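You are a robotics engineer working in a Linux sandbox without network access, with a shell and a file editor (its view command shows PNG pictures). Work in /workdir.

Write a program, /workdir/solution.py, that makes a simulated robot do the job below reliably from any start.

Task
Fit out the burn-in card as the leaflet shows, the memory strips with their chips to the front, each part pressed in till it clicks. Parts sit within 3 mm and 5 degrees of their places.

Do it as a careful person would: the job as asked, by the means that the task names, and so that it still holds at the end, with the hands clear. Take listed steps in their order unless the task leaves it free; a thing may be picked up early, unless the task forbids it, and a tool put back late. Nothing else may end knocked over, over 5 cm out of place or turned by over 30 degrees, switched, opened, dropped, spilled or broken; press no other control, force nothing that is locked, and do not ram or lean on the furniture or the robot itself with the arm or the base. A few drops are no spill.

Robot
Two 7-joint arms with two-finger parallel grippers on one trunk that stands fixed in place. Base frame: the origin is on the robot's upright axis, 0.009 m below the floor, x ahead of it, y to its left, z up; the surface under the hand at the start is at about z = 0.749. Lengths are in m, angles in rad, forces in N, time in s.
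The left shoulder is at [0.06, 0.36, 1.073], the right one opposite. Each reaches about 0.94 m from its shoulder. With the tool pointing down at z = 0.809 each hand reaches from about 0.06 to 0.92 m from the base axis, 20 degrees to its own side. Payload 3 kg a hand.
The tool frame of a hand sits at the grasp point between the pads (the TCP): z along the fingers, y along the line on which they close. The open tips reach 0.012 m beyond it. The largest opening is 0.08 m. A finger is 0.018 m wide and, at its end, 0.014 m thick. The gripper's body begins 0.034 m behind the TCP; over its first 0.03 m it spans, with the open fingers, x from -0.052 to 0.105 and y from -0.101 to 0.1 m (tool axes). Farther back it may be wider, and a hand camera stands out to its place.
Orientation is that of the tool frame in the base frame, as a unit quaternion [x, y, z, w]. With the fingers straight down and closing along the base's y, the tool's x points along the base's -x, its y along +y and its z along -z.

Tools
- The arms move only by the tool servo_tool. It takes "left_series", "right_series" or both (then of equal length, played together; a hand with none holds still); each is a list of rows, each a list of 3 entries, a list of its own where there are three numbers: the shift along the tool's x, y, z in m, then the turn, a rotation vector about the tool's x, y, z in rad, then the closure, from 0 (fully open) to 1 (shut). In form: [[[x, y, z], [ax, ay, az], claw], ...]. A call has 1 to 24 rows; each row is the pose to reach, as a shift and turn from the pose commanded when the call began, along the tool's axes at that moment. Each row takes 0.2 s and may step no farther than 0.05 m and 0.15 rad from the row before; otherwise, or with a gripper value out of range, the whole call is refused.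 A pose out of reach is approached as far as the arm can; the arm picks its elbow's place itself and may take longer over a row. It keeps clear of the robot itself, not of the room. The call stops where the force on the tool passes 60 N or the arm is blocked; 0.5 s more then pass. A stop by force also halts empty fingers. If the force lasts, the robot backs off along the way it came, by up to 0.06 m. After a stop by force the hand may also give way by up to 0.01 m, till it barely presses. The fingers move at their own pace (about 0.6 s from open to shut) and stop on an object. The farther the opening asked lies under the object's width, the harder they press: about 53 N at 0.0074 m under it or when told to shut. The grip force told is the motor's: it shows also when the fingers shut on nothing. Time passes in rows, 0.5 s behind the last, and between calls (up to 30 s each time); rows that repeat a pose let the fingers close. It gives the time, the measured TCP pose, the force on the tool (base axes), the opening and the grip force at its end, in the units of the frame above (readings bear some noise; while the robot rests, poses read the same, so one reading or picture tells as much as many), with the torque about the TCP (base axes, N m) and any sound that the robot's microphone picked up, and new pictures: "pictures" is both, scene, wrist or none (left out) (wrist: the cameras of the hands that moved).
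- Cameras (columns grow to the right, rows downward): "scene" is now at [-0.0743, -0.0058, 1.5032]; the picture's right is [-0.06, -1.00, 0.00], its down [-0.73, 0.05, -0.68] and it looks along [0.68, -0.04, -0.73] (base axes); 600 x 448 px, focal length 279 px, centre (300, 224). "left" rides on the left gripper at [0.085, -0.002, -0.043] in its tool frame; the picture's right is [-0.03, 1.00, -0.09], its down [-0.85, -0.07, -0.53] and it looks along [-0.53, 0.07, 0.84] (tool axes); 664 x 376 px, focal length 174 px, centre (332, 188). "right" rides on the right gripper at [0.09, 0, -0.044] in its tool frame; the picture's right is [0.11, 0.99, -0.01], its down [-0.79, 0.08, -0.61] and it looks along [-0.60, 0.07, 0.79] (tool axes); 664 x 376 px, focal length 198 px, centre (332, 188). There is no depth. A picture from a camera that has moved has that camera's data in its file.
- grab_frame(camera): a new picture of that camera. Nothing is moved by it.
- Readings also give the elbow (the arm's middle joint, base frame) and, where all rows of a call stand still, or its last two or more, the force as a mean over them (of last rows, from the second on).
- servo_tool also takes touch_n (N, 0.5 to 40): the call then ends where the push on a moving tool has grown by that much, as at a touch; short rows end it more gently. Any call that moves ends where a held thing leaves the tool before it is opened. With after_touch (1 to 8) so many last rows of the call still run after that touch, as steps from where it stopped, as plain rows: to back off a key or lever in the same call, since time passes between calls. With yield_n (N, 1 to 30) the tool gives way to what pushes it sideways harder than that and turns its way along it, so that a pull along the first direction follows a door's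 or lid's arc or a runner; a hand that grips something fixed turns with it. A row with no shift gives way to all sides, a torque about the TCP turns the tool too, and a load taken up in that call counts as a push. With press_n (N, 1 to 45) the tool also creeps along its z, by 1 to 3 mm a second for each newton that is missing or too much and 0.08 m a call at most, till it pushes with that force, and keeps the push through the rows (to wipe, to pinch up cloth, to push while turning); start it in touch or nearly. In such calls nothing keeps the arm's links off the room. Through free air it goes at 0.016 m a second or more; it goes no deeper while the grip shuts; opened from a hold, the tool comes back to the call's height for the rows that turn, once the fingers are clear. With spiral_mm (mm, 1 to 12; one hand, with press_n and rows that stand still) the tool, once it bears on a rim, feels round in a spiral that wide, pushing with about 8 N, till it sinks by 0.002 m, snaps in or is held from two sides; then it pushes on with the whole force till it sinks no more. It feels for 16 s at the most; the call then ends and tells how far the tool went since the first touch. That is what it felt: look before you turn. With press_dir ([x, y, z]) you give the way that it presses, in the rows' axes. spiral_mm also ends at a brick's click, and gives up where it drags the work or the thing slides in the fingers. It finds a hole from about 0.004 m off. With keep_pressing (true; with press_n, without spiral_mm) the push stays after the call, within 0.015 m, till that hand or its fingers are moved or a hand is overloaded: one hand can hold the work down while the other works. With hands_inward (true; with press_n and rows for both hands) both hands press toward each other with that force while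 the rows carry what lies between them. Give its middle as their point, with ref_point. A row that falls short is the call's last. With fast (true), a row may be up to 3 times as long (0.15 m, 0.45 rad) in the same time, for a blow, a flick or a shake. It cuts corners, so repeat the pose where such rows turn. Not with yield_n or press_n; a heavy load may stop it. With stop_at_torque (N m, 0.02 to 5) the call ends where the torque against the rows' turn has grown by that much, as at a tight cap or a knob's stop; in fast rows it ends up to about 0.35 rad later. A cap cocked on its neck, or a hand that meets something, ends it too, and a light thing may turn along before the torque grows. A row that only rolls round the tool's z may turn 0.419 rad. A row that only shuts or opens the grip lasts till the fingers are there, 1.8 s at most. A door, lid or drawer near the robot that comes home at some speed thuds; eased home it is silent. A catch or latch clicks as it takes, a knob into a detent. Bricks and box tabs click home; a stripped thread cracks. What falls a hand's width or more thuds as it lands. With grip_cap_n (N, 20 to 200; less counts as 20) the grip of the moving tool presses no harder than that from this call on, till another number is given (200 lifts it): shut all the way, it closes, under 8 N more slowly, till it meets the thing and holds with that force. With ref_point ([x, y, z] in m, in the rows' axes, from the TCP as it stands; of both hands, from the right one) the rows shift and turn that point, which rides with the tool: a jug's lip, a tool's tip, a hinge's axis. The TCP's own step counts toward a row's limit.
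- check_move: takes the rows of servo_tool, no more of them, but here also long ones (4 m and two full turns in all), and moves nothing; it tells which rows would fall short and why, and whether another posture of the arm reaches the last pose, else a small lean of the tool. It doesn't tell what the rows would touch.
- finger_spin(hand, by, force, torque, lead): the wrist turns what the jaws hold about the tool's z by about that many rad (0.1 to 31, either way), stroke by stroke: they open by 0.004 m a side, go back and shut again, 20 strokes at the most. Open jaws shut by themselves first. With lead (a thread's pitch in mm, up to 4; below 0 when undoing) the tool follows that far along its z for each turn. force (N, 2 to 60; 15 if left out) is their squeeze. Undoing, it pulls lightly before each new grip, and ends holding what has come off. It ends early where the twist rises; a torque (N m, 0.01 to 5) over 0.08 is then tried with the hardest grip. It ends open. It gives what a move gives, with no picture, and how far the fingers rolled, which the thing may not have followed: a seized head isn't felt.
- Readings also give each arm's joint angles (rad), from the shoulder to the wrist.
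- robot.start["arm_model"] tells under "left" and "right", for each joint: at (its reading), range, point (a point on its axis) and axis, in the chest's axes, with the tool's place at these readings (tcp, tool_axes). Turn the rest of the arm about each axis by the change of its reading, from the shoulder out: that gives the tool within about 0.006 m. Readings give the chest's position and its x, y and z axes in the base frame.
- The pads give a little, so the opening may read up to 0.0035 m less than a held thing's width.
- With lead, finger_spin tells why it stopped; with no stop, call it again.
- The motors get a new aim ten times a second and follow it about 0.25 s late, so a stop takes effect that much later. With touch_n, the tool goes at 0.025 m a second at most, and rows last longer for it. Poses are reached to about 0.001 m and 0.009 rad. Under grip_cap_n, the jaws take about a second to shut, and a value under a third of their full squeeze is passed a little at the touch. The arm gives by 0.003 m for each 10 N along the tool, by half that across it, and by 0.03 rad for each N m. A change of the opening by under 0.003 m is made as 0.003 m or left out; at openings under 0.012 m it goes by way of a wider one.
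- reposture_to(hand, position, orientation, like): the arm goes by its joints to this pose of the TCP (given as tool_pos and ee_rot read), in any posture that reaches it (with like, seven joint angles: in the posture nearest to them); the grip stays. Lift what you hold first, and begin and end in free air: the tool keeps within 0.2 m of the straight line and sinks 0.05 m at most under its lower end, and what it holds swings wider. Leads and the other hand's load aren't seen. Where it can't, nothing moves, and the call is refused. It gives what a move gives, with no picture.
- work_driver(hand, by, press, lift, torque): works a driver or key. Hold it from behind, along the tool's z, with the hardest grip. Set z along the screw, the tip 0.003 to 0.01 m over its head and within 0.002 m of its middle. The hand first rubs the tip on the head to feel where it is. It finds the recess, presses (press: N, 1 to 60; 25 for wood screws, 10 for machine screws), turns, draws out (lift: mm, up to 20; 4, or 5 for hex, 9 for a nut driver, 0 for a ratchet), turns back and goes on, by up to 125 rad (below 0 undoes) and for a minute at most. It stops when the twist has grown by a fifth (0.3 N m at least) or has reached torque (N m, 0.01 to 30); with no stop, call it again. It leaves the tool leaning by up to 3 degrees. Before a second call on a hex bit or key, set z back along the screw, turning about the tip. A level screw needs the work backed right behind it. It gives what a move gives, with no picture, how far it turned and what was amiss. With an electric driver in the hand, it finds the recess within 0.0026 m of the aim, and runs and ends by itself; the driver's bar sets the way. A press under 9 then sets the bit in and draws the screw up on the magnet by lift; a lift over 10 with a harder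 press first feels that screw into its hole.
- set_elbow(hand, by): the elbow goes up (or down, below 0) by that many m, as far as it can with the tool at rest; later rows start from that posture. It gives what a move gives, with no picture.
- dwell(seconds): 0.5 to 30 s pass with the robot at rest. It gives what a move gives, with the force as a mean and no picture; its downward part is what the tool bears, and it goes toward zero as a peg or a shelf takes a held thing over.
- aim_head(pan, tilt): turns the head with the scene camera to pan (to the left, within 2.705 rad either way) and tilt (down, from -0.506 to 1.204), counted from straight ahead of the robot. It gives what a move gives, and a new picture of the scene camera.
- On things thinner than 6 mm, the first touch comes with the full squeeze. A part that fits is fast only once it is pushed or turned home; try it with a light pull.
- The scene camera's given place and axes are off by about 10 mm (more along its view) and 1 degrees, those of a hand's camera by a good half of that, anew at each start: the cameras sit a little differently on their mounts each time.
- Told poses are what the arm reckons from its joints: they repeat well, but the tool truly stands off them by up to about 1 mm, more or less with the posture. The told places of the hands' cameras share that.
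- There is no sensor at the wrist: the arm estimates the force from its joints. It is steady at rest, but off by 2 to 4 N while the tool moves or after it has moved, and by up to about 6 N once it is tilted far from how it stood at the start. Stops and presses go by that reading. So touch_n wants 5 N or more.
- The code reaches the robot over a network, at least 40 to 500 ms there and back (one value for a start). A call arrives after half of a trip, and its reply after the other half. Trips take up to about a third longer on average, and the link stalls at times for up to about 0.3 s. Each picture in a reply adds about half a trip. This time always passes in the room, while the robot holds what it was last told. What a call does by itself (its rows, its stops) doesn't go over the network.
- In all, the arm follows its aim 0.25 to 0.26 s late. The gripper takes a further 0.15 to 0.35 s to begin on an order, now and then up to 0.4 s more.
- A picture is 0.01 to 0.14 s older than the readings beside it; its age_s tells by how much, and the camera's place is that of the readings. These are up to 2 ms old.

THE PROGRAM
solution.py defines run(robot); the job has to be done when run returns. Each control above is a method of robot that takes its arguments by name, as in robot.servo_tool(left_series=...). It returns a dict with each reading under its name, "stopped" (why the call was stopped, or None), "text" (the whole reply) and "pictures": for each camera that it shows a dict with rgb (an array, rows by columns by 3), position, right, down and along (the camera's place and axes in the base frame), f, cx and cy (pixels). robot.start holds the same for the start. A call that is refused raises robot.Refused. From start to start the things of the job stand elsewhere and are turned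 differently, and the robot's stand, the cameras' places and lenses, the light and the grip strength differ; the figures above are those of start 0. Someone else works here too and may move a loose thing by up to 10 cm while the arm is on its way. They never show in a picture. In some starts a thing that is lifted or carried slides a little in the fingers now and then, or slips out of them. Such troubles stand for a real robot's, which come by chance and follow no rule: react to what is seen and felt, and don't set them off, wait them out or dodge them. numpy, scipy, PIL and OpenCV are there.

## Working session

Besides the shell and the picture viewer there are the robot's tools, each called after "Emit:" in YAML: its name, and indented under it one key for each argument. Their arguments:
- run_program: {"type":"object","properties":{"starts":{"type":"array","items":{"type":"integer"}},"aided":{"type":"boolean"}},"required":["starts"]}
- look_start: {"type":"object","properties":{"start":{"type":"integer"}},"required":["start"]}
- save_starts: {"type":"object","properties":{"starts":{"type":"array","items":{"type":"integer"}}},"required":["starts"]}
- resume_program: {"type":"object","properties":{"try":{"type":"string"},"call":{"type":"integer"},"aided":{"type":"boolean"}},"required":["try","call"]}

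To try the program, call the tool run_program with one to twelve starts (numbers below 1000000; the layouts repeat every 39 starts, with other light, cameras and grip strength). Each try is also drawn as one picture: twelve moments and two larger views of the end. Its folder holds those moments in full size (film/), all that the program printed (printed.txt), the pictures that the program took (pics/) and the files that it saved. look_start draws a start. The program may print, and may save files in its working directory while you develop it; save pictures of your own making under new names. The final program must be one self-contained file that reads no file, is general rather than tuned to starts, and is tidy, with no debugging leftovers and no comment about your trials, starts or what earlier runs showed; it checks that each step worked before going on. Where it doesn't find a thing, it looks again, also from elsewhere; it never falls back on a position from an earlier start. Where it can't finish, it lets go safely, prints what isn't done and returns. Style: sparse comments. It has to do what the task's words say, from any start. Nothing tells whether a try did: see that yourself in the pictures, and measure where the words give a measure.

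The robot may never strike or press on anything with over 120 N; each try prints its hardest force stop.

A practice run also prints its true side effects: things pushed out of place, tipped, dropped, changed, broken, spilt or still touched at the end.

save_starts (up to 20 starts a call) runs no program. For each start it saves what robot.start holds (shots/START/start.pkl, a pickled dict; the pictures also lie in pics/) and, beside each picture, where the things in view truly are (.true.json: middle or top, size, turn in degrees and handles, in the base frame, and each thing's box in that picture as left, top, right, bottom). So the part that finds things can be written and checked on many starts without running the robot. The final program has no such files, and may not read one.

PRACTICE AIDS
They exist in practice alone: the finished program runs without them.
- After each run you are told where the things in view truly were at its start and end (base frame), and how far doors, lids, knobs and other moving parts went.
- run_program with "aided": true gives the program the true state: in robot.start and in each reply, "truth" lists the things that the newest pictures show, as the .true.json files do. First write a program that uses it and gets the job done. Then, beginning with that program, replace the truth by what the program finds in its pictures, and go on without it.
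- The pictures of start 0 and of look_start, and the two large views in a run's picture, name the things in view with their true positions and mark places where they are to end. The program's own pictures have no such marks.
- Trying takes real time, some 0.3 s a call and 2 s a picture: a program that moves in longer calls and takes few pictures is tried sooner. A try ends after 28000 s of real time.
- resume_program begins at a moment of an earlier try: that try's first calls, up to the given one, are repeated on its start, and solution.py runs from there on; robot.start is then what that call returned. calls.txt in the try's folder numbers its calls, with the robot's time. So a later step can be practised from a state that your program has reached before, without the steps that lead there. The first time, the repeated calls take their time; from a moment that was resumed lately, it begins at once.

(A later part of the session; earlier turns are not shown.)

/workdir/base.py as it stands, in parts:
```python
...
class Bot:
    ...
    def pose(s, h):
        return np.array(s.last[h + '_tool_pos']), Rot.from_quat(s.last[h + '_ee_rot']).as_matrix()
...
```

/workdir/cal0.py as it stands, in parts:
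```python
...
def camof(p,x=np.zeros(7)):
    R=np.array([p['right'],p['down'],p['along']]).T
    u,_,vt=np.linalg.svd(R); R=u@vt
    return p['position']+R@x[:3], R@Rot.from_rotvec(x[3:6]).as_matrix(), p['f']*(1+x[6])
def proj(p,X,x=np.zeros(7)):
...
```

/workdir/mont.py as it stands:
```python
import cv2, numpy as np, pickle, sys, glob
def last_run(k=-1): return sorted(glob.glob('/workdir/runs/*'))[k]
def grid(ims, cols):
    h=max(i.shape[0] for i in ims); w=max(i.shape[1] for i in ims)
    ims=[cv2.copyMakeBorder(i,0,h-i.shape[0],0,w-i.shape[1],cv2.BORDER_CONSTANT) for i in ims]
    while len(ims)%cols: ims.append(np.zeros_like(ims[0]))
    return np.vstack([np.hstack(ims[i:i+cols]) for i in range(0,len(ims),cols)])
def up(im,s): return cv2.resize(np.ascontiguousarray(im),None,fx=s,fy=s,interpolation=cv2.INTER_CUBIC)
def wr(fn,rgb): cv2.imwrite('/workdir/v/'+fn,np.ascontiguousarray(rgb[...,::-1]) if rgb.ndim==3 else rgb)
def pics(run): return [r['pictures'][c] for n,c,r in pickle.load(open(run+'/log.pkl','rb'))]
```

View /workdir/v/a.png

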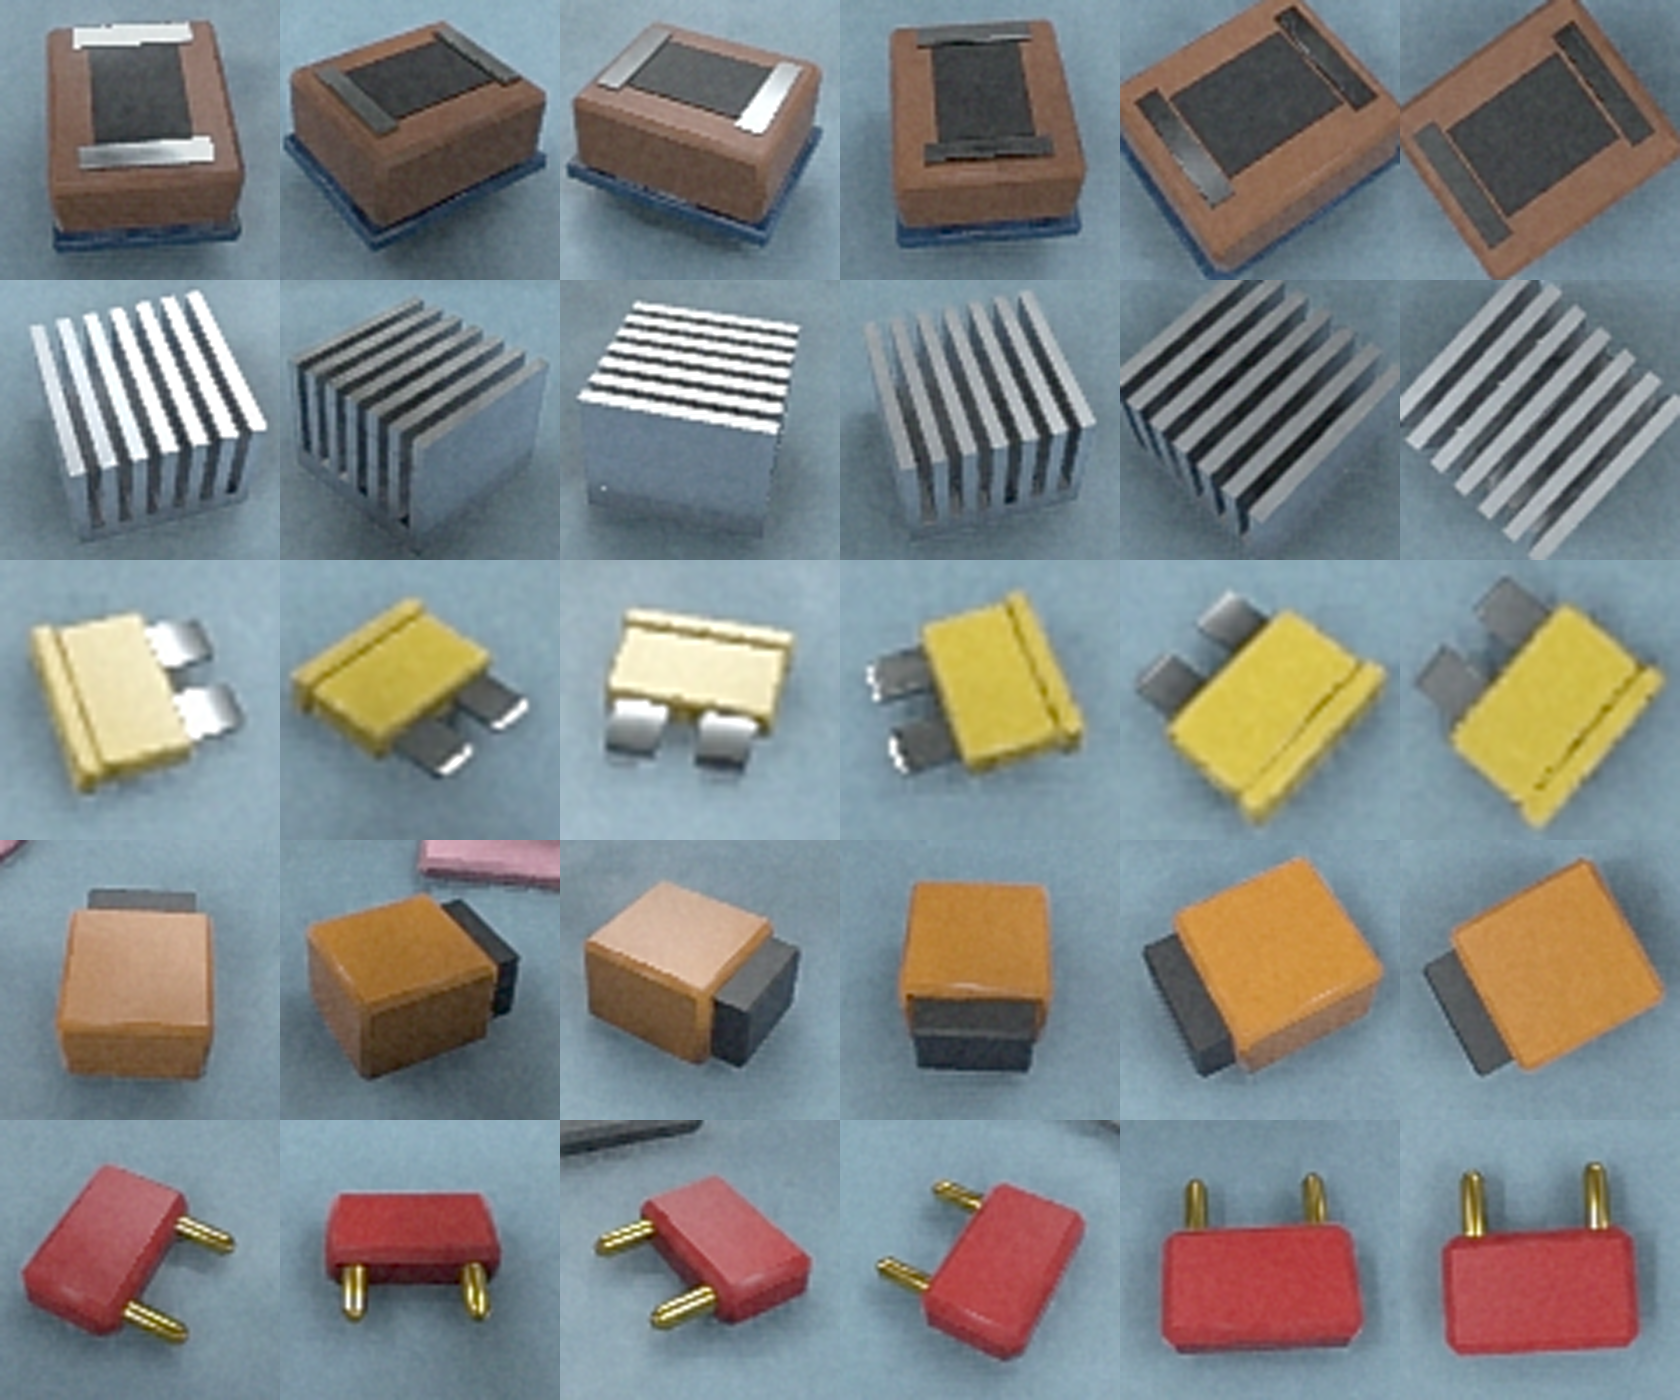

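View /workdir/v/b.png

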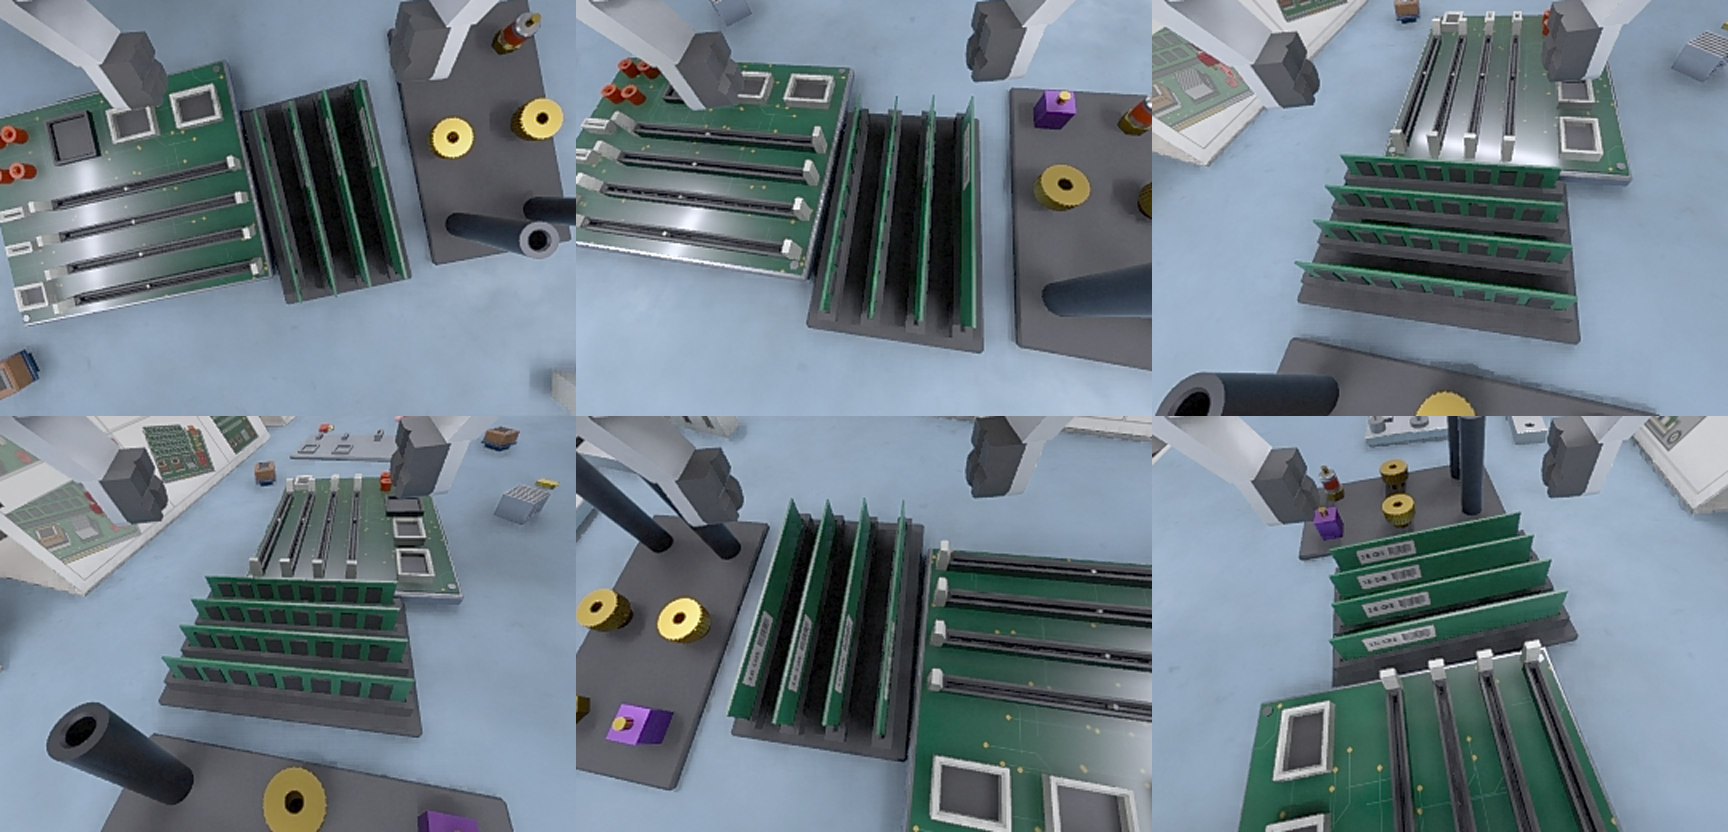

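```bash
cd /workdir; mkdir -p dev; cat > dev/geo0.py <<'E'
import sys; sys.path.insert(0,'/workdir')
from mont import *
import itertools
from scipy.spatial import ConvexHull
from scipy.spatial.transform import Rotation as Rot
from scipy.optimize import least_squares
def box(x,y,z0,z1,w,d,c=0):
    h=np.array([w,d,z1-z0])/2; S=np.array(list(itertools.product((-1,1),repeat=3)))
    V=S*h if not c else np.vstack([S*(h-c*(1-e)) for e in np.eye(3)])
    return V+[x,y,(z0+z1)/2]
def cyl(x,y,z0,z1,r,n=16):
    a=np.arange(n)*2*np.pi/n
    return np.vstack([np.c_[x+r*np.cos(a),y+r*np.sin(a),np.full(n,z)] for z in (z0,z1)])
class Shape:
    def __init__(s,solids,gap=1.5):
        s.V=np.vstack([v for m,v in solids]); pl=[];rows=[];off=0
        for k,(m,V) in enumerate(solids):
            H=ConvexHull(V); pl.append(np.unique(H.equations.round(5),axis=0))
            for f,(tri,nb) in enumerate(zip(H.simplices,H.neighbors)):
                for e,g in enumerate(nb):
                    n1,n2=H.equations[f,:3],H.equations[g,:3]
                    if g>f and n1@n2<.999 and m:
                        i,j=np.delete(tri,e); l=np.linalg.norm(V[i]-V[j]); n=int(l/gap+.3)
                        if m=='top' and max(n1[2],n2[2])<.9: continue
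                        for q in range(n): rows.append([off+i,off+j,(q+.5)/n,*n1,*n2,k,m!='sil'])
            off+=len(V)
        r=np.array(rows); s.i=r[:,0].astype(int); s.j=r[:,1].astype(int); s.f=r[:,2:3]; s.N1=r[:,3:6]; s.N2=r[:,6:9]; s.own=r[:,9].astype(int); s.cr=r[:,10]>0
        s.pl=np.vstack(pl); s.st=np.cumsum([0]+[len(p) for p in pl])[:-1]
        s.P=s.pts(s.V); s.T=s.V[s.j]-s.V[s.i]; s.T/=np.linalg.norm(s.T,axis=1)[:,None]
    def pts(s,V): return V[s.i]*(1-s.f)+V[s.j]*s.f
    def blocked(s,P,eye):
        a=P@s.pl[:,:3].T+s.pl[:,3]+.02; b=s.pl[:,:3]@eye+s.pl[:,3]+.02
        t=a/(a-b+1e-12)
        lo=np.maximum.reduceat(np.where(b<a,t,0),s.st,axis=1); hi=np.minimum.reduceat(np.where(b>=a,t,1),s.st,axis=1)
        return (np.maximum(lo,0)<hi).any(1)
    def visible(s,eye):
        d=eye-s.P; d/=np.linalg.norm(d,axis=1)[:,None]; a=(d*s.N1).sum(1); b=(d*s.N2).sum(1)
        k=np.nonzero((a*b<0)|(s.cr&(a>.3)&(b>.3)&((s.N1*s.N2).sum(1)<.5)))[0]
        return k[~s.blocked(s.P[k],eye)]
class Cam:
    def __init__(s,p):
        R=np.array([p['right'],p['down'],p['along']]).T; u,_,vt=np.linalg.svd(R)
        s.R0=u@vt; s.c0=p['position']*1000; s.f=p['f']; s.pp=np.array([p['cx'],p['cy']])-.5; s.rgb=p['rgb']; s.im=cv2.GaussianBlur(p['rgb'].astype(np.float32),(0,0),.5); s.set(np.zeros(6))
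    def set(s,x): s.c=s.c0+s.R0@x[:3]; s.R=s.R0@Rot.from_rotvec(x[3:]/1000).as_matrix()
    def proj(s,X): Y=(X-s.c)@s.R; return Y[...,:2]/np.maximum(Y[...,2:],1)*s.f+s.pp
def samp(im,uv): return cv2.remap(im,uv[...,0].astype(np.float32),uv[...,1].astype(np.float32),cv2.INTER_CUBIC)
def edges(cam,sh,R,t,rng):
    k=sh.visible(np.linalg.solve(R,cam.c-t)); X=sh.P[k]@R.T+t; u=cam.proj(X); d=cam.proj(X+sh.T[k]@R.T*.1)-u
    d/=np.linalg.norm(d,axis=1)[:,None]+1e-12; n=d[:,::-1]*[1,-1]
    o=np.arange(-rng-.5,rng+.51,.125)
    pr=sum(samp(cam.im,u[:,None]+n[:,None]*o[:,None]+d[:,None]*q) for q in (-.7,0,.7))/3
    g=np.linalg.norm(pr[:,8:]-pr[:,:-8],axis=2); o=o[4:-4]
    pk=np.zeros_like(g); pk[:,1:-1]=g[:,1:-1]*((g[:,1:-1]>=g[:,2:])&(g[:,1:-1]>g[:,:-2]))
    j=(pk*np.exp(-.5*(o/rng)**2)).argmax(1)
    ok=(pk[np.arange(len(j)),j]>14)&(u>6).all(1)&(u<[658,255]).all(1)
    return k[ok],(u+n*o[j][:,None])[ok],n[ok]
def fit(build,par,free,cams,pose,pfree,he,hefree=False,gap=1.5,scale=.992,rngs=(4,3,2,1.5,1.5),viewsig=.3):
    par=dict(par); pose=np.array(pose,float); he=np.array(he,float); pv=np.zeros((len(cams),3))
    def Rt(p): return Rot.from_euler('ZYX',p[3:],degrees=True).as_matrix()*scale,p[:3]
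    def unpack(x):
        q=dict(par); q.update(zip(free,x)); n=len(free); p=pose.copy(); p[pfree]=x[n:n+len(pfree)]; n+=len(pfree)
        h=x[n:n+6] if hefree else he; n+=6*hefree
        return q,p,h,x[n:].reshape(-1,3)
    for rng in rngs:
        sh=Shape(build(par),gap)
        for c,v in zip(cams,pv): c.set(he+np.r_[v,0,0,0])
        E=[edges(c,sh,*Rt(pose),rng) for c in cams]
        x0=np.r_[[par[k] for k in free],pose[pfree],he if hefree else [],pv.ravel()]
        def res(x):
            q,p,h,pv=unpack(x); R,t=Rt(p); X=sh.pts(np.vstack([v for m,v in build(q)]))@R.T+t; r=[]
            for c,v,(k,u,n) in zip(cams,pv,E):
                c.set(h+np.r_[v,0,0,0]); r.append(((c.proj(X[k])-u)*n).sum(1))
            r=np.concatenate(r); fs=rng/5
            return np.r_[np.sign(r)*fs*np.sqrt(np.log1p((r/fs)**2)),pv.ravel()*.5/viewsig,(x-x0)*.05]
        S=least_squares(res,x0,method='lm'); par,pose,he,pv=unpack(S.x)
    print('n',len(S.fun),'med',np.median(abs(S.fun)).round(3),'pose',pose.round(2),'he',he.round(2)); print({k:round(float(v),2) for k,v in par.items()}); print('view rms',pv.std(0).round(2))
    return par,pose,he,Shape(build(par),gap),Rt(pose)
def overlay(cam,sh,R,t,s=4,pad=8):
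    k=sh.visible(np.linalg.solve(R,cam.c-t)); u=cam.proj(sh.P[k]@R.T+t)
    a=np.maximum(u.min(0).astype(int)-pad,0); b=u.max(0).astype(int)+pad
    im=up((255*(cam.rgb[a[1]:b[1],a[0]:b[0]]/255.)**.6).astype(np.uint8),s)
    for q in (u-a+.5)*s-.5: cv2.circle(im,(int(q[0]*8),int(q[1]*8)),8,(255,0,255),-1,cv2.LINE_AA,3)
    return im
E
cat > dev/fitcard.py <<'E'
from geo0 import *
P=pics('/workdir/runs/004_start0'); cal=pickle.load(open('/workdir/cal0.pkl','rb'))
def card(p):
    g=type('o',(),p); S=[(None,box(0,0,1,g.zb,200,160))]
    for k in range(4):
        y=-5+25*k
        S.append(('sil',box(g.sx,y,g.zb,g.sz,g.sl,g.sw)))
        for e in (-1,1):
            V=box(0,0,0,g.lh,g.lt,g.lw)@Rot.from_rotvec([0,e*g.la/57.3,0]).as_matrix().T
            S.append(('all',V+[g.sx+e*g.lx,y,12]))
    for x in (g.f1,g.f2): S.append(('all',box(x,g.fy,g.zb,g.fz,g.fw,g.fd)))
    S.append(('sil',box(g.hx,g.hy,g.zb,g.hz,g.hw,g.hw)))
    S.append(('all',box(g.rx,g.ry,g.zb,g.rz,g.rw,g.rd)))
    for y in (g.u1,g.u2): S.append(('all',box(g.ux,y,g.zb,g.uz,g.uw,g.ud)))
    for x in (g.jx1,g.jx2):
        for y in (g.jy1,g.jy2): S.append(('all',cyl(x,y,g.zb,g.jz,g.jr)))
    return S
par=dict(zb=13.6,sx=-22,sz=21,sl=140.5,sw=8,lh=22,lt=5,lw=7,la=12,lx=72,f1=-76,f2=-26,fy=-52,fz=21,fw=33.5,fd=25.5,hx=24,hy=-52,hz=17,hw=34,rx=82,ry=60,rz=21,rw=25,rd=19.5,u1=22,u2=-5,ux=82,uz=21,uw=21.5,ud=8,jx1=66.5,jx2=85.5,jy1=-36,jy2=-63,jz=25,jr=6)
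cams=[Cam(p) for p in P[:16]]
par,pose,he,sh,(R,t)=fit(card,par,[k for k in par if k!='zb'],cams,[673,32,749,-91,0,0],[0,1,2,3,4,5],cal['right'][:6]*1000,True,gap=2)
pickle.dump(he,open('/workdir/dev/he0.pkl','wb'))
wr('a.png',overlay(cams[5],sh,R,t,4))
E
cd dev; time python3 fitcard.py
```

```text
n 16590 med 0.224 pose [ 6.7284e+02  3.2510e+01  7.4837e+02 -9.0800e+01 -2.3000e-01 -4.7000e-01] he [-7.74 -2.   15.24 -4.2   3.64 -7.04]
{'zb': 13.6, 'sx': -22.28, 'sz': 23.64, 'sl': 138.92, 'sw': 5.43, 'lh': 22.88, 'lt': 4.4, 'lw': 7.29, 'la': 6.91, 'lx': 70.95, 'f1': -76.07, 'f2': -26.16, 'fy': -51.49, 'fz': 21.56, 'fw': 32.86, 'fd': 24.91, 'hx': 23.31, 'hy': -51.33, 'hz': 13.78, 'hw': 33.78, 'rx': 82.52, 'ry': 60.27, 'rz': 21.98, 'rw': 24.85, 'rd': 18.83, 'u1': 22.51, 'u2': -4.54, 'ux': 82.51, 'uz': 22.2, 'uw': 21.18, 'ud': 8.1, 'jx1': 67.13, 'jx2': 86.04, 'jy1': -35.41, 'jy2': -63.36, 'jz': 23.43, 'jr': 5.99}
view rms [0.21 0.22 0.29]
real	0m34.825s
user	0m36.575s
sys	0m0.354s
```

View /workdir/v/a.png

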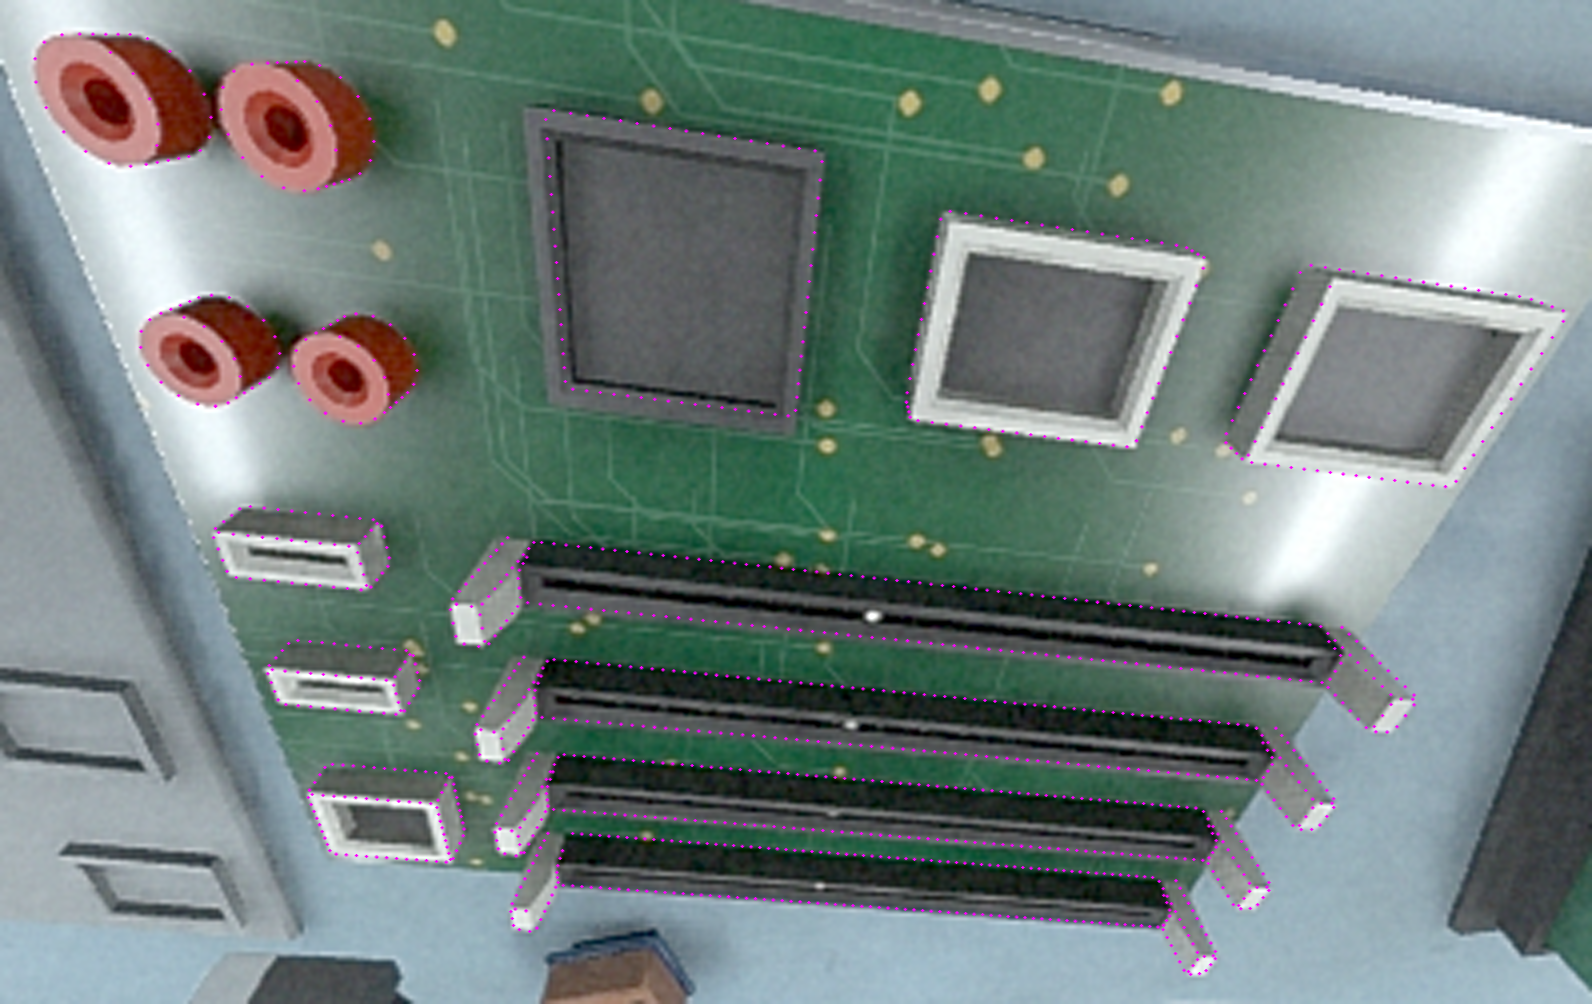

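```bash
cd /workdir/dev; python3 - <<'E'
s=open('geo0.py').read()
s=s.replace("    g=np.linalg.norm(pr[:,8:]","    ch=~sh.cr[k]; pr[ch]=(pr[ch]-pr[ch].mean(2,keepdims=True))*1.5\n    g=np.linalg.norm(pr[:,8:]")
s=s.replace("import itertools","import itertools; np.set_printoptions(suppress=True,linewidth=200)")
open('geo0.py','w').write(s)
s=open('fitcard.py').read()
s=s.replace("[0,1,2,3,4,5],cal","[0,1,2,3],cal").replace("sz=21,sl=140.5,sw=8,lh=22,lt=5,lw=7,la=12,lx=72","sz=22,sl=140,sw=7,lh=22,lt=4.4,lw=7,la=7,lx=71").replace("gap=2)","gap=2,rngs=(3,2,1.5,1.2,1.2))")
open('fitcard.py','w').write(s)
E
python3 fitcard.py
cat > fitparts.py <<'E'
from geo0 import *
P=pics('/workdir/runs/004_start0'); he=pickle.load(open('he0.pkl','rb'))
O=lambda p:type('o',(),p)
def flash(p):
    g=O(p); return [(None,box(0,0,0,g.z0,26,18)),('all',box(0,0,g.z0,g.z1,g.pw,g.pd)),('sil',box(0,0,g.z1,g.z2,g.w,g.d,g.c)),('top',box(0,0,g.z2-1,g.z3,g.cw,g.cd))]+[('top',box(e*g.mx,0,g.z2-1,g.z4,g.mw,g.md)) for e in (-1,1)]
def sink(p):
    g=O(p); return [(None,box(0,0,0,4,27.9,27.9))]+[('top',box(k*g.p,0,4,g.h,g.t,g.d)) for k in range(-3,4)]
def fuse(p):
    g=O(p); return [('sil',box(0,0,g.z1,g.z2,g.w,g.d,.4)),('sil',box(0,0,g.z2,9.4,g.w2,5.1,.4))]+[('all',box(e*g.bx,0,g.z0,g.z1+.5,g.bw,.7)) for e in (-1,1)]
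def relay(p):
    g=O(p); return [('sil',box(0,0,g.z1,14.5,g.w,g.d,g.c)),('all',box(0,0,g.z0,g.z1+.5,g.fw,g.fd))]
def link(p):
    g=O(p); return [('sil',box(0,0,g.z1,14,g.w,g.d,g.c))]+[('sil',cyl(e*g.px,0,g.z0,g.z1+.5,g.r,12)) for e in (-1,1)]
ims=[]
for k,(b,par,pose,pf) in enumerate([(flash,dict(z0=7,z1=8.6,z2=21.3,z3=21.6,z4=22,pw=34,pd=28,w=32,d=26,c=1,cw=19,cd=14,mx=12,mw=3,md=18),[510,-148,749,131,0,0],[0,1,3]),
   (sink,dict(p=4.33,h=22,t=2,d=28),[514,44,749,142,0,0],[0,1,3]),
   (fuse,dict(z0=-9.4,z1=-2.9,z2=7.4,w=18,w2=19.1,d=4,bx=4.65,bw=5.2),[473,-30,751.3,144,0,90],[0,1,2,3,4,5]),
   (relay,dict(z0=-14.5,z1=-7.5,w=23,d=16,c=1,fw=18,fd=12),[557,-293,757,-146,0,90],[0,1,2,3]),
   (link,dict(z0=-14,z1=-4,w=29,d=9,c=1.5,px=9.5,r=1.7),[778,-240,753.5,98,0,90],[0,1,2,3])]):
    cams=[Cam(p) for p in P[25+6*k:31+6*k]]
    for c in cams: c.set(he)
    sh=Shape(b(par)); best=None
    for dy in (0,90,180,270):
        q=np.array(pose,float); q[3]+=dy
        R=Rot.from_euler('ZYX',q[3:],degrees=True).as_matrix()*.992
        sc=sum(len(edges(c,sh,R,q[:3],1.2)[0]) for c in cams)/sum(len(sh.visible(np.linalg.solve(R,c.c-q[:3]))) for c in cams)
        if k==1: sc=dy==int(sys.argv[1])
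        if best is None or sc>best[0]: best=(sc,q)
    print(b.__name__)
    par,pose,_,sh,(R,t)=fit(b,par,list(par),cams,best[1],pf,he,gap=1,rngs=(2.5,2,1.5,1.2,1.2),viewsig=.5)
    ims+=[cv2.resize(overlay(c,sh,R,t,7,4),(380,380),interpolation=cv2.INTER_AREA) for c in (cams[2],cams[4])]
wr('a.png',grid(ims[::2]+ims[1::2],5))
E
python3 fitparts.py 0
```

```text
n 8244 med 0.156 pose [673.39  32.43 749.62 -90.85   0.     0.  ] he [-7.62 -2.29 14.48 -7.05  3.06 -5.19]
{'zb': 13.6, 'sx': -22.42, 'sz': 21.66, 'sl': 139.8, 'sw': 8.3, 'lh': 21.84, 'lt': 4.28, 'lw': 7.27, 'la': 10.63, 'lx': 70.04, 'f1': -76.43, 'f2': -26.45, 'fy': -51.98, 'fz': 20.91, 'fw': 33.02, 'fd': 25.0, 'hx': 23.55, 'hy': -52.09, 'hz': 19.45, 'hw': 34.59, 'rx': 82.62, 'ry': 59.96, 'rz': 20.93, 'rw': 25.07, 'rd': 18.97, 'u1': 22.02, 'u2': -5.0, 'ux': 82.6, 'uz': 21.37, 'uw': 21.37, 'ud': 8.19, 'jx1': 67.1, 'jx2': 86.1, 'jy1': -36.0, 'jy2': -64.02, 'jz': 23.16, 'jr': 6.04}
view rms [0.13 0.11 0.12]
flash
n 1786 med 0.146 pose [ 510.14 -147.92  749.    311.02    0.      0.  ] he [-7.62 -2.29 14.48 -7.05  3.06 -5.19]
{'z0': 6.47, 'z1': 8.45, 'z2': 22.29, 'z3': 22.46, 'z4': 22.92, 'pw': 33.92, 'pd': 27.75, 'w': 30.96, 'd': 26.92, 'c': 1.42, 'cw': 19.16, 'cd': 14.16, 'mx': 11.23, 'mw': 3.69, 'md': 18.1}
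view rms [0.08 0.11 0.24]
sink
n 1073 med 0.222 pose [513.55  43.98 749.   142.37   0.     0.  ] he [-7.62 -2.29 14.48 -7.05  3.06 -5.19]
{'p': 4.37, 'h': 22.18, 't': 2.01, 'd': 28.23}
view rms [0.07 0.11 0.15]
fuse
n 677 med 0.136 pose [472.59 -30.55 751.86 144.05   0.22  85.72] he [-7.62 -2.29 14.48 -7.05  3.06 -5.19]
{'z0': -9.27, 'z1': -2.66, 'z2': 6.91, 'w': 17.63, 'w2': 18.44, 'd': 3.85, 'bx': 4.64, 'bw': 5.33}
view rms [0.1  0.1  0.22]
relay
n 860 med 0.09 pose [ 556.88 -292.76  757.17 -146.39    0.     90.  ] he [-7.62 -2.29 14.48 -7.05  3.06 -5.19]
{'z0': -14.05, 'z1': -8.44, 'w': 22.81, 'd': 16.43, 'c': 1.36, 'fw': 17.95, 'fd': 11.82}
view rms [0.12 0.11 0.2 ]
link
n 840 med 0.101 pose [ 777.96 -239.61  753.97   98.44    0.     90.  ] he [-7.62 -2.29 14.48 -7.05  3.06 -5.19]
{'z0': -12.91, 'z1': -3.71, 'w': 28.85, 'd': 9.06, 'c': 2.12, 'px': 9.55, 'r': 1.66}
view rms [0.08 0.06 0.19]
```

View /workdir/v/a.png

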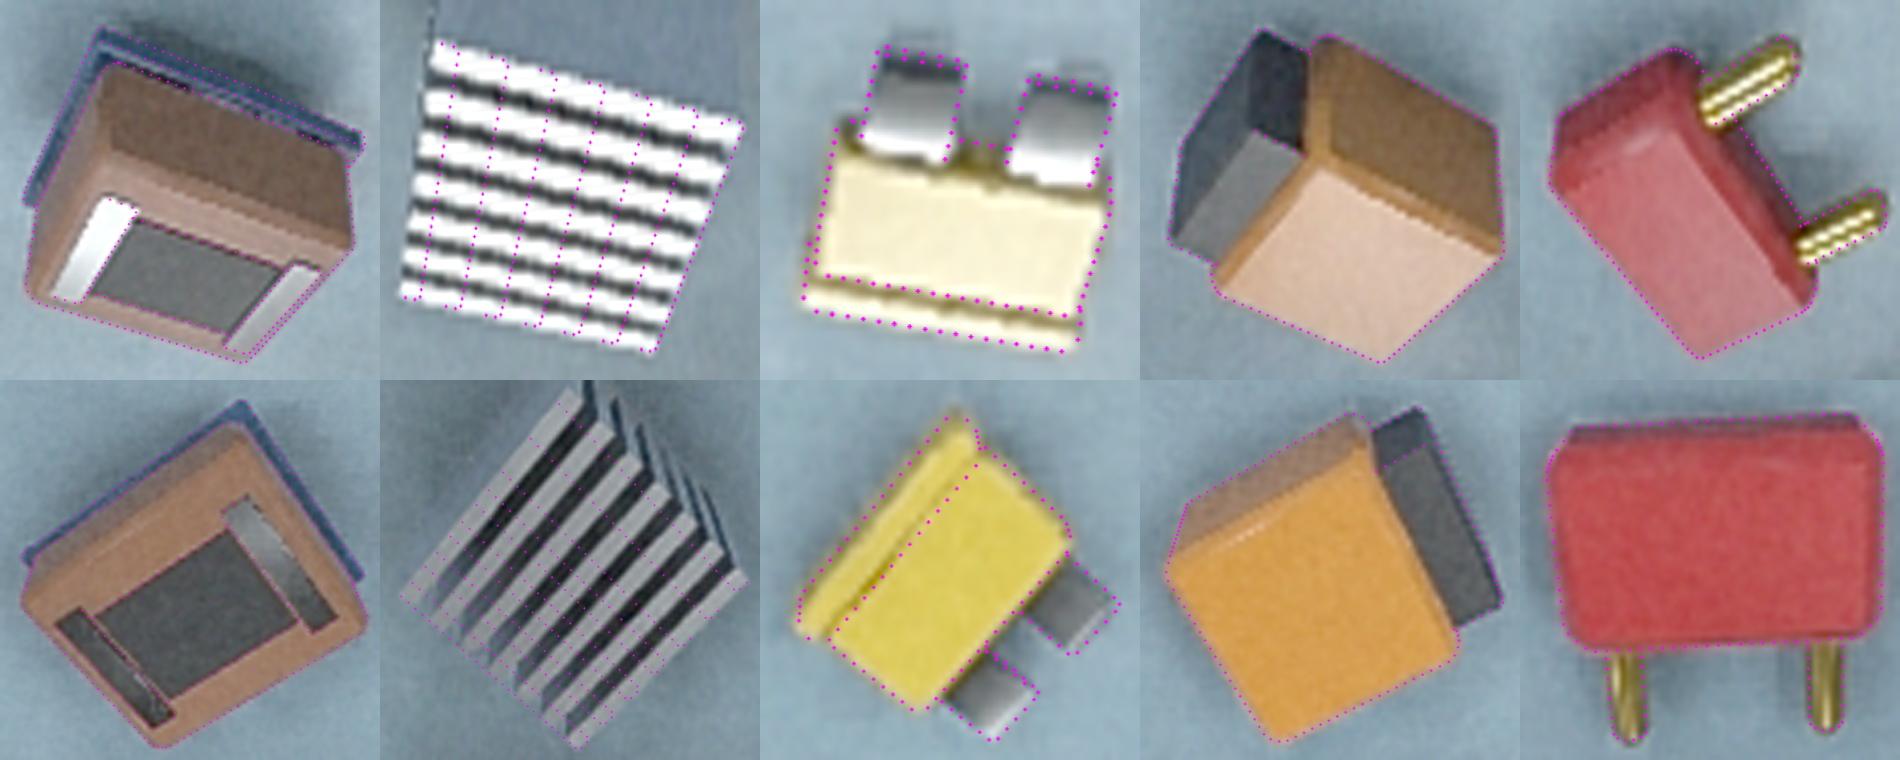

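```bash
cd /workdir; cat > base.py <<'E'
import numpy as np, cv2, pickle, time
from scipy.spatial.transform import Rotation as Rot
np.set_printoptions(suppress=True, precision=2, linewidth=200)
def rx(a): return Rot.from_euler('x', a, degrees=True).as_matrix()
def ry(a): return Rot.from_euler('y', a, degrees=True).as_matrix()
def rz(a): return Rot.from_euler('z', a, degrees=True).as_matrix()
def tool(az, t=0): return rz(az) @ ry(-t) @ np.diag([1., -1, -1])
def view(target, az, t, D):
    R = tool(az, t)
    return np.array(target) - R @ (np.array([87, 0, -43]) + D * np.array([-.56, 0, .83])), R
Z = np.array([0, 0, 1.])
STD = ('_tool_pos', '_ee_rot', '_ft_', '_opening', '_grasp_force', 'joint', '_elbow', 'chest', 'head', 'time_s')
class Bot:
    def __init__(s, robot):
        s.r = robot; s.last = robot.start; s.log = []
        s.gap = {h: min(80, s.last[h + '_opening'] * 1000) if s.last[h + '_grasp_force'] < 5 else 0 for h in ('left', 'right')}
        s.cmd = {h: s.pose(h) for h in s.gap}
    def pose(s, h):
        return np.array(s.last[h + '_tool_pos']) * 1000, Rot.from_quat(s.last[h + '_ee_rot']).as_matrix()
    def go(s, h, p=None, R=None, gap=None, step=45, turn=.14, hold=0, say=None, **kw):
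        p = s.cmd[h][0] if p is None else np.array(p, float); R = s.cmd[h][1] if R is None else R
        if gap is not None: s.gap[h] = gap
        while True:
            p0, R0 = s.cmd[h]
            d = R0.T @ (p - p0); w = Rot.from_matrix(R0.T @ R).as_rotvec()
            n = max(1, int(np.ceil(max(np.linalg.norm(d) / step, np.linalg.norm(w) / turn))))
            rows = [[(d * min(k, n) / n / 1000).tolist(), (w * min(k, n) / n).tolist(), 1 - s.gap[h] / 80] for k in range(1, min(n + hold, 24) + 1)]
            s.last = s.r.servo_tool(**{h + '_series': rows}, **kw)
            s.cmd[h] = (p0 + R0 @ rows[-1][0] * 1000, R0 @ Rot.from_rotvec(rows[-1][1]).as_matrix())
            if s.last['stopped'] or 'press_n' in kw: s.cmd[h] = s.pose(h)
            if n <= 24 or s.last['stopped']: break
        p1, R1 = s.pose(h)
        extra = [l for l in s.last['text'].split('\n') if not any(k in l.split(':')[0] for k in STD)]
        if say or extra: print(say, h, s.last['time_s'], 'at', p1, 'err', (p1 - p).round(1), np.degrees(Rot.from_matrix(R1 @ R.T).as_rotvec()).round(1), 'F', s.last[h+'_ft_force'], 'op', s.last[h+'_opening'], s.last[h+'_grasp_force'], extra)
        return s.last
    def snap(s, cam, name=''):
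        r = s.r.grab_frame(camera=cam); r['state'] = s.last
        s.log.append((name, cam, r))
        return r
    def tell(s, r, name):
        print('   TRUE', [(t['centre'], t['yaw'], t['tilt'], t['foot_top_z']) for t in r['truth'] if t['name'] == name or t['name'] == 'burn-in card'])
    def save(s, fn='log.pkl'):
        pickle.dump(s.log, open(fn, 'wb'))
CY = -90.85
def card(x, y, z): return np.array([673.39, 32.86, 763.1]) + rz(CY) @ np.array([x, y, z]) * .992
E
cat base.py > solution.py; cat >> solution.py <<'E'

def run(robot):
    b = Bot(robot)
    L, R = 'left', 'right'
    b.go(R, [400, -350, 900], tool(120, 0), gap=20)
    for t in (-45, -60):
        b.go(R, [400, -350, 840], tool(180+60, t))
        b.go(R, [400, -350, 740], touch_n=6, step=10, say='tilt%d' % t)
        b.go(R, [400, -350, 840])
    b.go(R, *view(card(-22, 70, 20), 250, -15, 190), gap=80)
    # strip
    for k, (x, y) in enumerate(((689, 206), (681, 228))):
        b.go(L, [x, y, 850], tool(21 + 180), gap=12)
        b.go(L, [x, y, 786], step=15)
        b.go(L, gap=0, say='grip')
        b.go(L, [x, y, 850], step=15, say='lift')
        b.tell(b.snap(L), 'memory strip')
        az = CY + 360
        b.go(L, card(-22, 70 - 25 * k, 80), tool(az), say='over')
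        p = card(-22, 70 - 25 * k + 2 * k, 45)
        b.go(L, p, step=10, say='hover')
        for i in range(3):
            b.go(L, b.cmd[L][0] + p - b.pose(L)[0]); print(b.pose(L)[0] - p)
        b.snap(L); b.snap(R)
        b.go(L, b.cmd[L][0] - 15 * Z, touch_n=6, step=2, say='touch')
        if k: b.go(L, press_n=15, spiral_mm=4, hold=3, say='spiral')
        for f in (15, 30, 45):
            b.go(L, press_n=f, hold=6, say='press%d' % f)
        b.go(L, gap=12, say='open')
        b.go(L, b.cmd[L][0] + 50 * Z)
        b.tell(b.snap(R), 'memory strip')
    b.go(L, *view(card(-26, -52, 20), 110, -15, 200), gap=80)
    b.go(R, [500, -150, 900], tool(180))
    for n, x, y, az, c, z in (('flash carrier', 510.1, -147.9, 131.0 + 90, (-26, -52), 29), ('heat sink', 513.55, 44, 142.4 + 90, (24, -52), 28)):
        b.go(L, [500, 350, 950])
        b.go(R, [x, y, 830], tool(az), gap=50)
        b.go(R, [x, y, 771], step=15)
        b.go(R, gap=0, say='grip')
        b.go(R, [x, y, 850], step=15, say='lift')
        b.go(R, card(*c, 70), tool(CY + 270), say='over')
        b.go(R, card(*c, z + 5), step=10, say='hover')
        b.snap(R)
        b.go(R, b.cmd[R][0] - 15 * Z, touch_n=6, step=2, say='touch')
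        for f in (15, 30, 45):
            b.go(R, press_n=f, hold=6, say='press%d' % f)
        b.go(R, gap=42, say='open')
        b.go(R, b.cmd[R][0] + 50 * Z)
        b.tell(b.snap(R), n)
    b.save()
E
```

```text
(no output)
```

Emit:
run_program:
  starts: [0]
  aided: true

```text
start 0: the program ran to its end; ended at 139 s after 79 calls; force stops 4, the hardest at 70 N; side effects: none; picture: runs/005_start0/film.png
truly, at the start (base frame, m): memory strip middle [0.664, 0.273, 0.771], turned -159.0 degrees; memory strip middle [0.672, 0.25, 0.771], turned -159.0 degrees; memory strip middle [0.681, 0.228, 0.771], turned -159.0 degrees; memory strip middle [0.689, 0.206, 0.771], turned -159.0 degrees; flash carrier middle [0.51, -0.148, 0.76], turned 131.0 degrees; flash carrier middle [0.805, -0.007, 0.76], turned 112.0 degrees; heat sink middle [0.514, 0.044, 0.76], turned 142.0 degrees; orange relay middle [0.557, -0.293, 0.757], turned -146.0 degrees; blade fuse middle [0.63, -0.255, 0.751], turned -171.0 degrees; blade fuse middle [0.473, -0.03, 0.751], turned 144.0 degrees; bias link middle [0.778, -0.24, 0.754], turned 98.0 degrees; bias link middle [0.612, -0.144, 0.76], turned 146.0 degrees; cube sensor middle [0.583, 0.339, 0.767], turned -82.0 degrees; round sensor middle [0.575, 0.392, 0.77], turned -82.0 degrees; clamp thumb nut middle [0.642, 0.345, 0.764], turned -82.0 degrees; memory strip holder middle [0.677, 0.238, 0.757], turned -69.0 degrees
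truly, at the end (base frame, m): memory strip middle [0.683, 0.144, 0.807], turned -128.0 degrees; memory strip middle [0.702, 0.13, 0.806], turned -128.0 degrees; memory strip middle [0.723, 0.116, 0.805], turned -128.0 degrees; memory strip middle [0.743, 0.097, 0.781], turned -91.0 degrees; flash carrier middle [0.512, -0.149, 0.76], turned 131.0 degrees; flash carrier middle [0.805, -0.007, 0.76], turned 112.0 degrees; heat sink middle [0.621, 0.01, 0.776], turned 89.0 degrees; orange relay middle [0.557, -0.293, 0.757], turned -146.0 degrees; bias link middle [0.778, -0.24, 0.754], turned 98.0 degrees; bias link middle [0.612, -0.144, 0.76], turned 146.0 degrees; burn-in card middle [0.673, 0.032, 0.766], turned -91.0 degrees; memory strip holder middle [0.713, 0.125, 0.792], turned -38.0 degrees; round sensor middle [0.575, 0.392, 0.77], turned -82.0 degrees; cube sensor middle [0.583, 0.339, 0.767], turned -82.0 degrees; plug holder middle [0.701, -0.143, 0.757], turned -92.0 degrees; clamp thumb nut middle [0.642, 0.345, 0.764], turned -82.0 degrees
-0.1] F [-9.8, -10.5, 29.5] op 0.0501 0.0 ['stops so far: 3, the hardest at 70 N']
grip right 122.5 at [515.5  45.  761.9] err [ 2.   1.  -9.1] [-0.5  0.4 -0.1] F [1.5, -0.8, 4.7] op 0.0336 0.4 ['left_mean force: [1.16, -1.77, -0.21]', 'right_mean force: [-9.02, -9.67, 28.21]', 'stops so far: 4, the hardest at 70 N', 'stopped in row 1 (right hand): the force on the tool passed its limit at 60 N (the readings are from after the stop); the commanded pose is now the measured one']
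lift right 124.3 at [513.   44.  850.1] err [-0.5  0.   0.1] [-0.  -0.  -0.1] F [-1.1, 1.1, -1.3] op 0.0263 53.1 ['stops so far: 4, the hardest at 70 N']
over right 126.4 at [620.9  10.6 832.1] err [-0.6  0.8 -0.4] [-0.2 -0.2  0.3] F [0.6, -0.9, 0.3] op 0.0263 53.0 ['stops so far: 4, the hardest at 70 N']
hover right 127.9 at [621.9  10.3 795.8] err [ 0.4  0.5 -0. ] [-0.2 -0.3  0.2] F [-0.3, -1.1, 5.7] op 0.0263 52.8 ['stops so far: 4, the hardest at 70 N']
touch right 129.5 at [621.9  10.3 796. ] err [ 0.4  0.5 15.2] [-0.2 -0.2  0.2] F [0.5, -0.8, 1.9] op 0.0263 52.7 ['stops so far: 4, the hardest at 70 N', "stopped in row 4 (right hand): the force on the tool changed by as much as was asked; the commanded pose now lies on the row's line, as far along as the tool got"]
press15 right 131.6 at [622.2  10.5 795.5] err [ 0.3  0.2 -0.5] [ 0.  -0.  -0.1] F [-1.1, -3.1, 14.8] op 0.0263 53.6 ['left_mean force: [0.94, -1.84, 0.25]', 'right_mean force: [-0.9, -2.78, 13.46]', 'stops so far: 4, the hardest at 70 N']
press30 right 133.7 at [622.8  10.4 794.9] err [ 0.6 -0.1 -0.6] [ 0.3 -0.  -0.1] F [-6.6, -5.0, 29.8] op 0.0263 53.1 ['left_mean force: [0.94, -1.81, 0.25]', 'right_mean force: [-5.84, -4.98, 27.75]', 'stops so far: 4, the hardest at 70 N']
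press45 right 135.8 at [623.1  10.  793.2] err [ 0.3 -0.4 -1.7] [-0.  -0.1 -0.1] F [-11.0, -12.2, 45.4] op 0.0263 53.0 ['left_mean force: [0.93, -1.78, 0.25]', 'right_mean force: [-10.12, -10.91, 42.72]', 'heard: snap', 'stops so far: 4, the hardest at 70 N']
open right 137.8 at [622.9   9.9 793.1] err [-0.2 -0.1 -0.1] [ 0.1 -0.1  0. ] F [0.6, -0.1, 1.0] op 0.0423 0.1 ['left_mean force: [1.12, -1.18, -0.09]', 'right_mean force: [1.13, -0.14, 0.76]', 'stops so far: 4, the hardest at 70 N']
None right 138.9 at [621.1  10.2 820.9] err [ -2.    0.2 -22.3] [0.1 0.3 0.1] F [1.0, -1.7, 0.6] op 0.0423 0.0 ['stops so far: 4, the hardest at 70 N']
   TRUE [([0.621, 0.01, 0.776], 89.0, 0, [0.765, 0.787]), ([0.673, 0.032, 0.766], -91.0, 0, [0.749, 0.783])]
```

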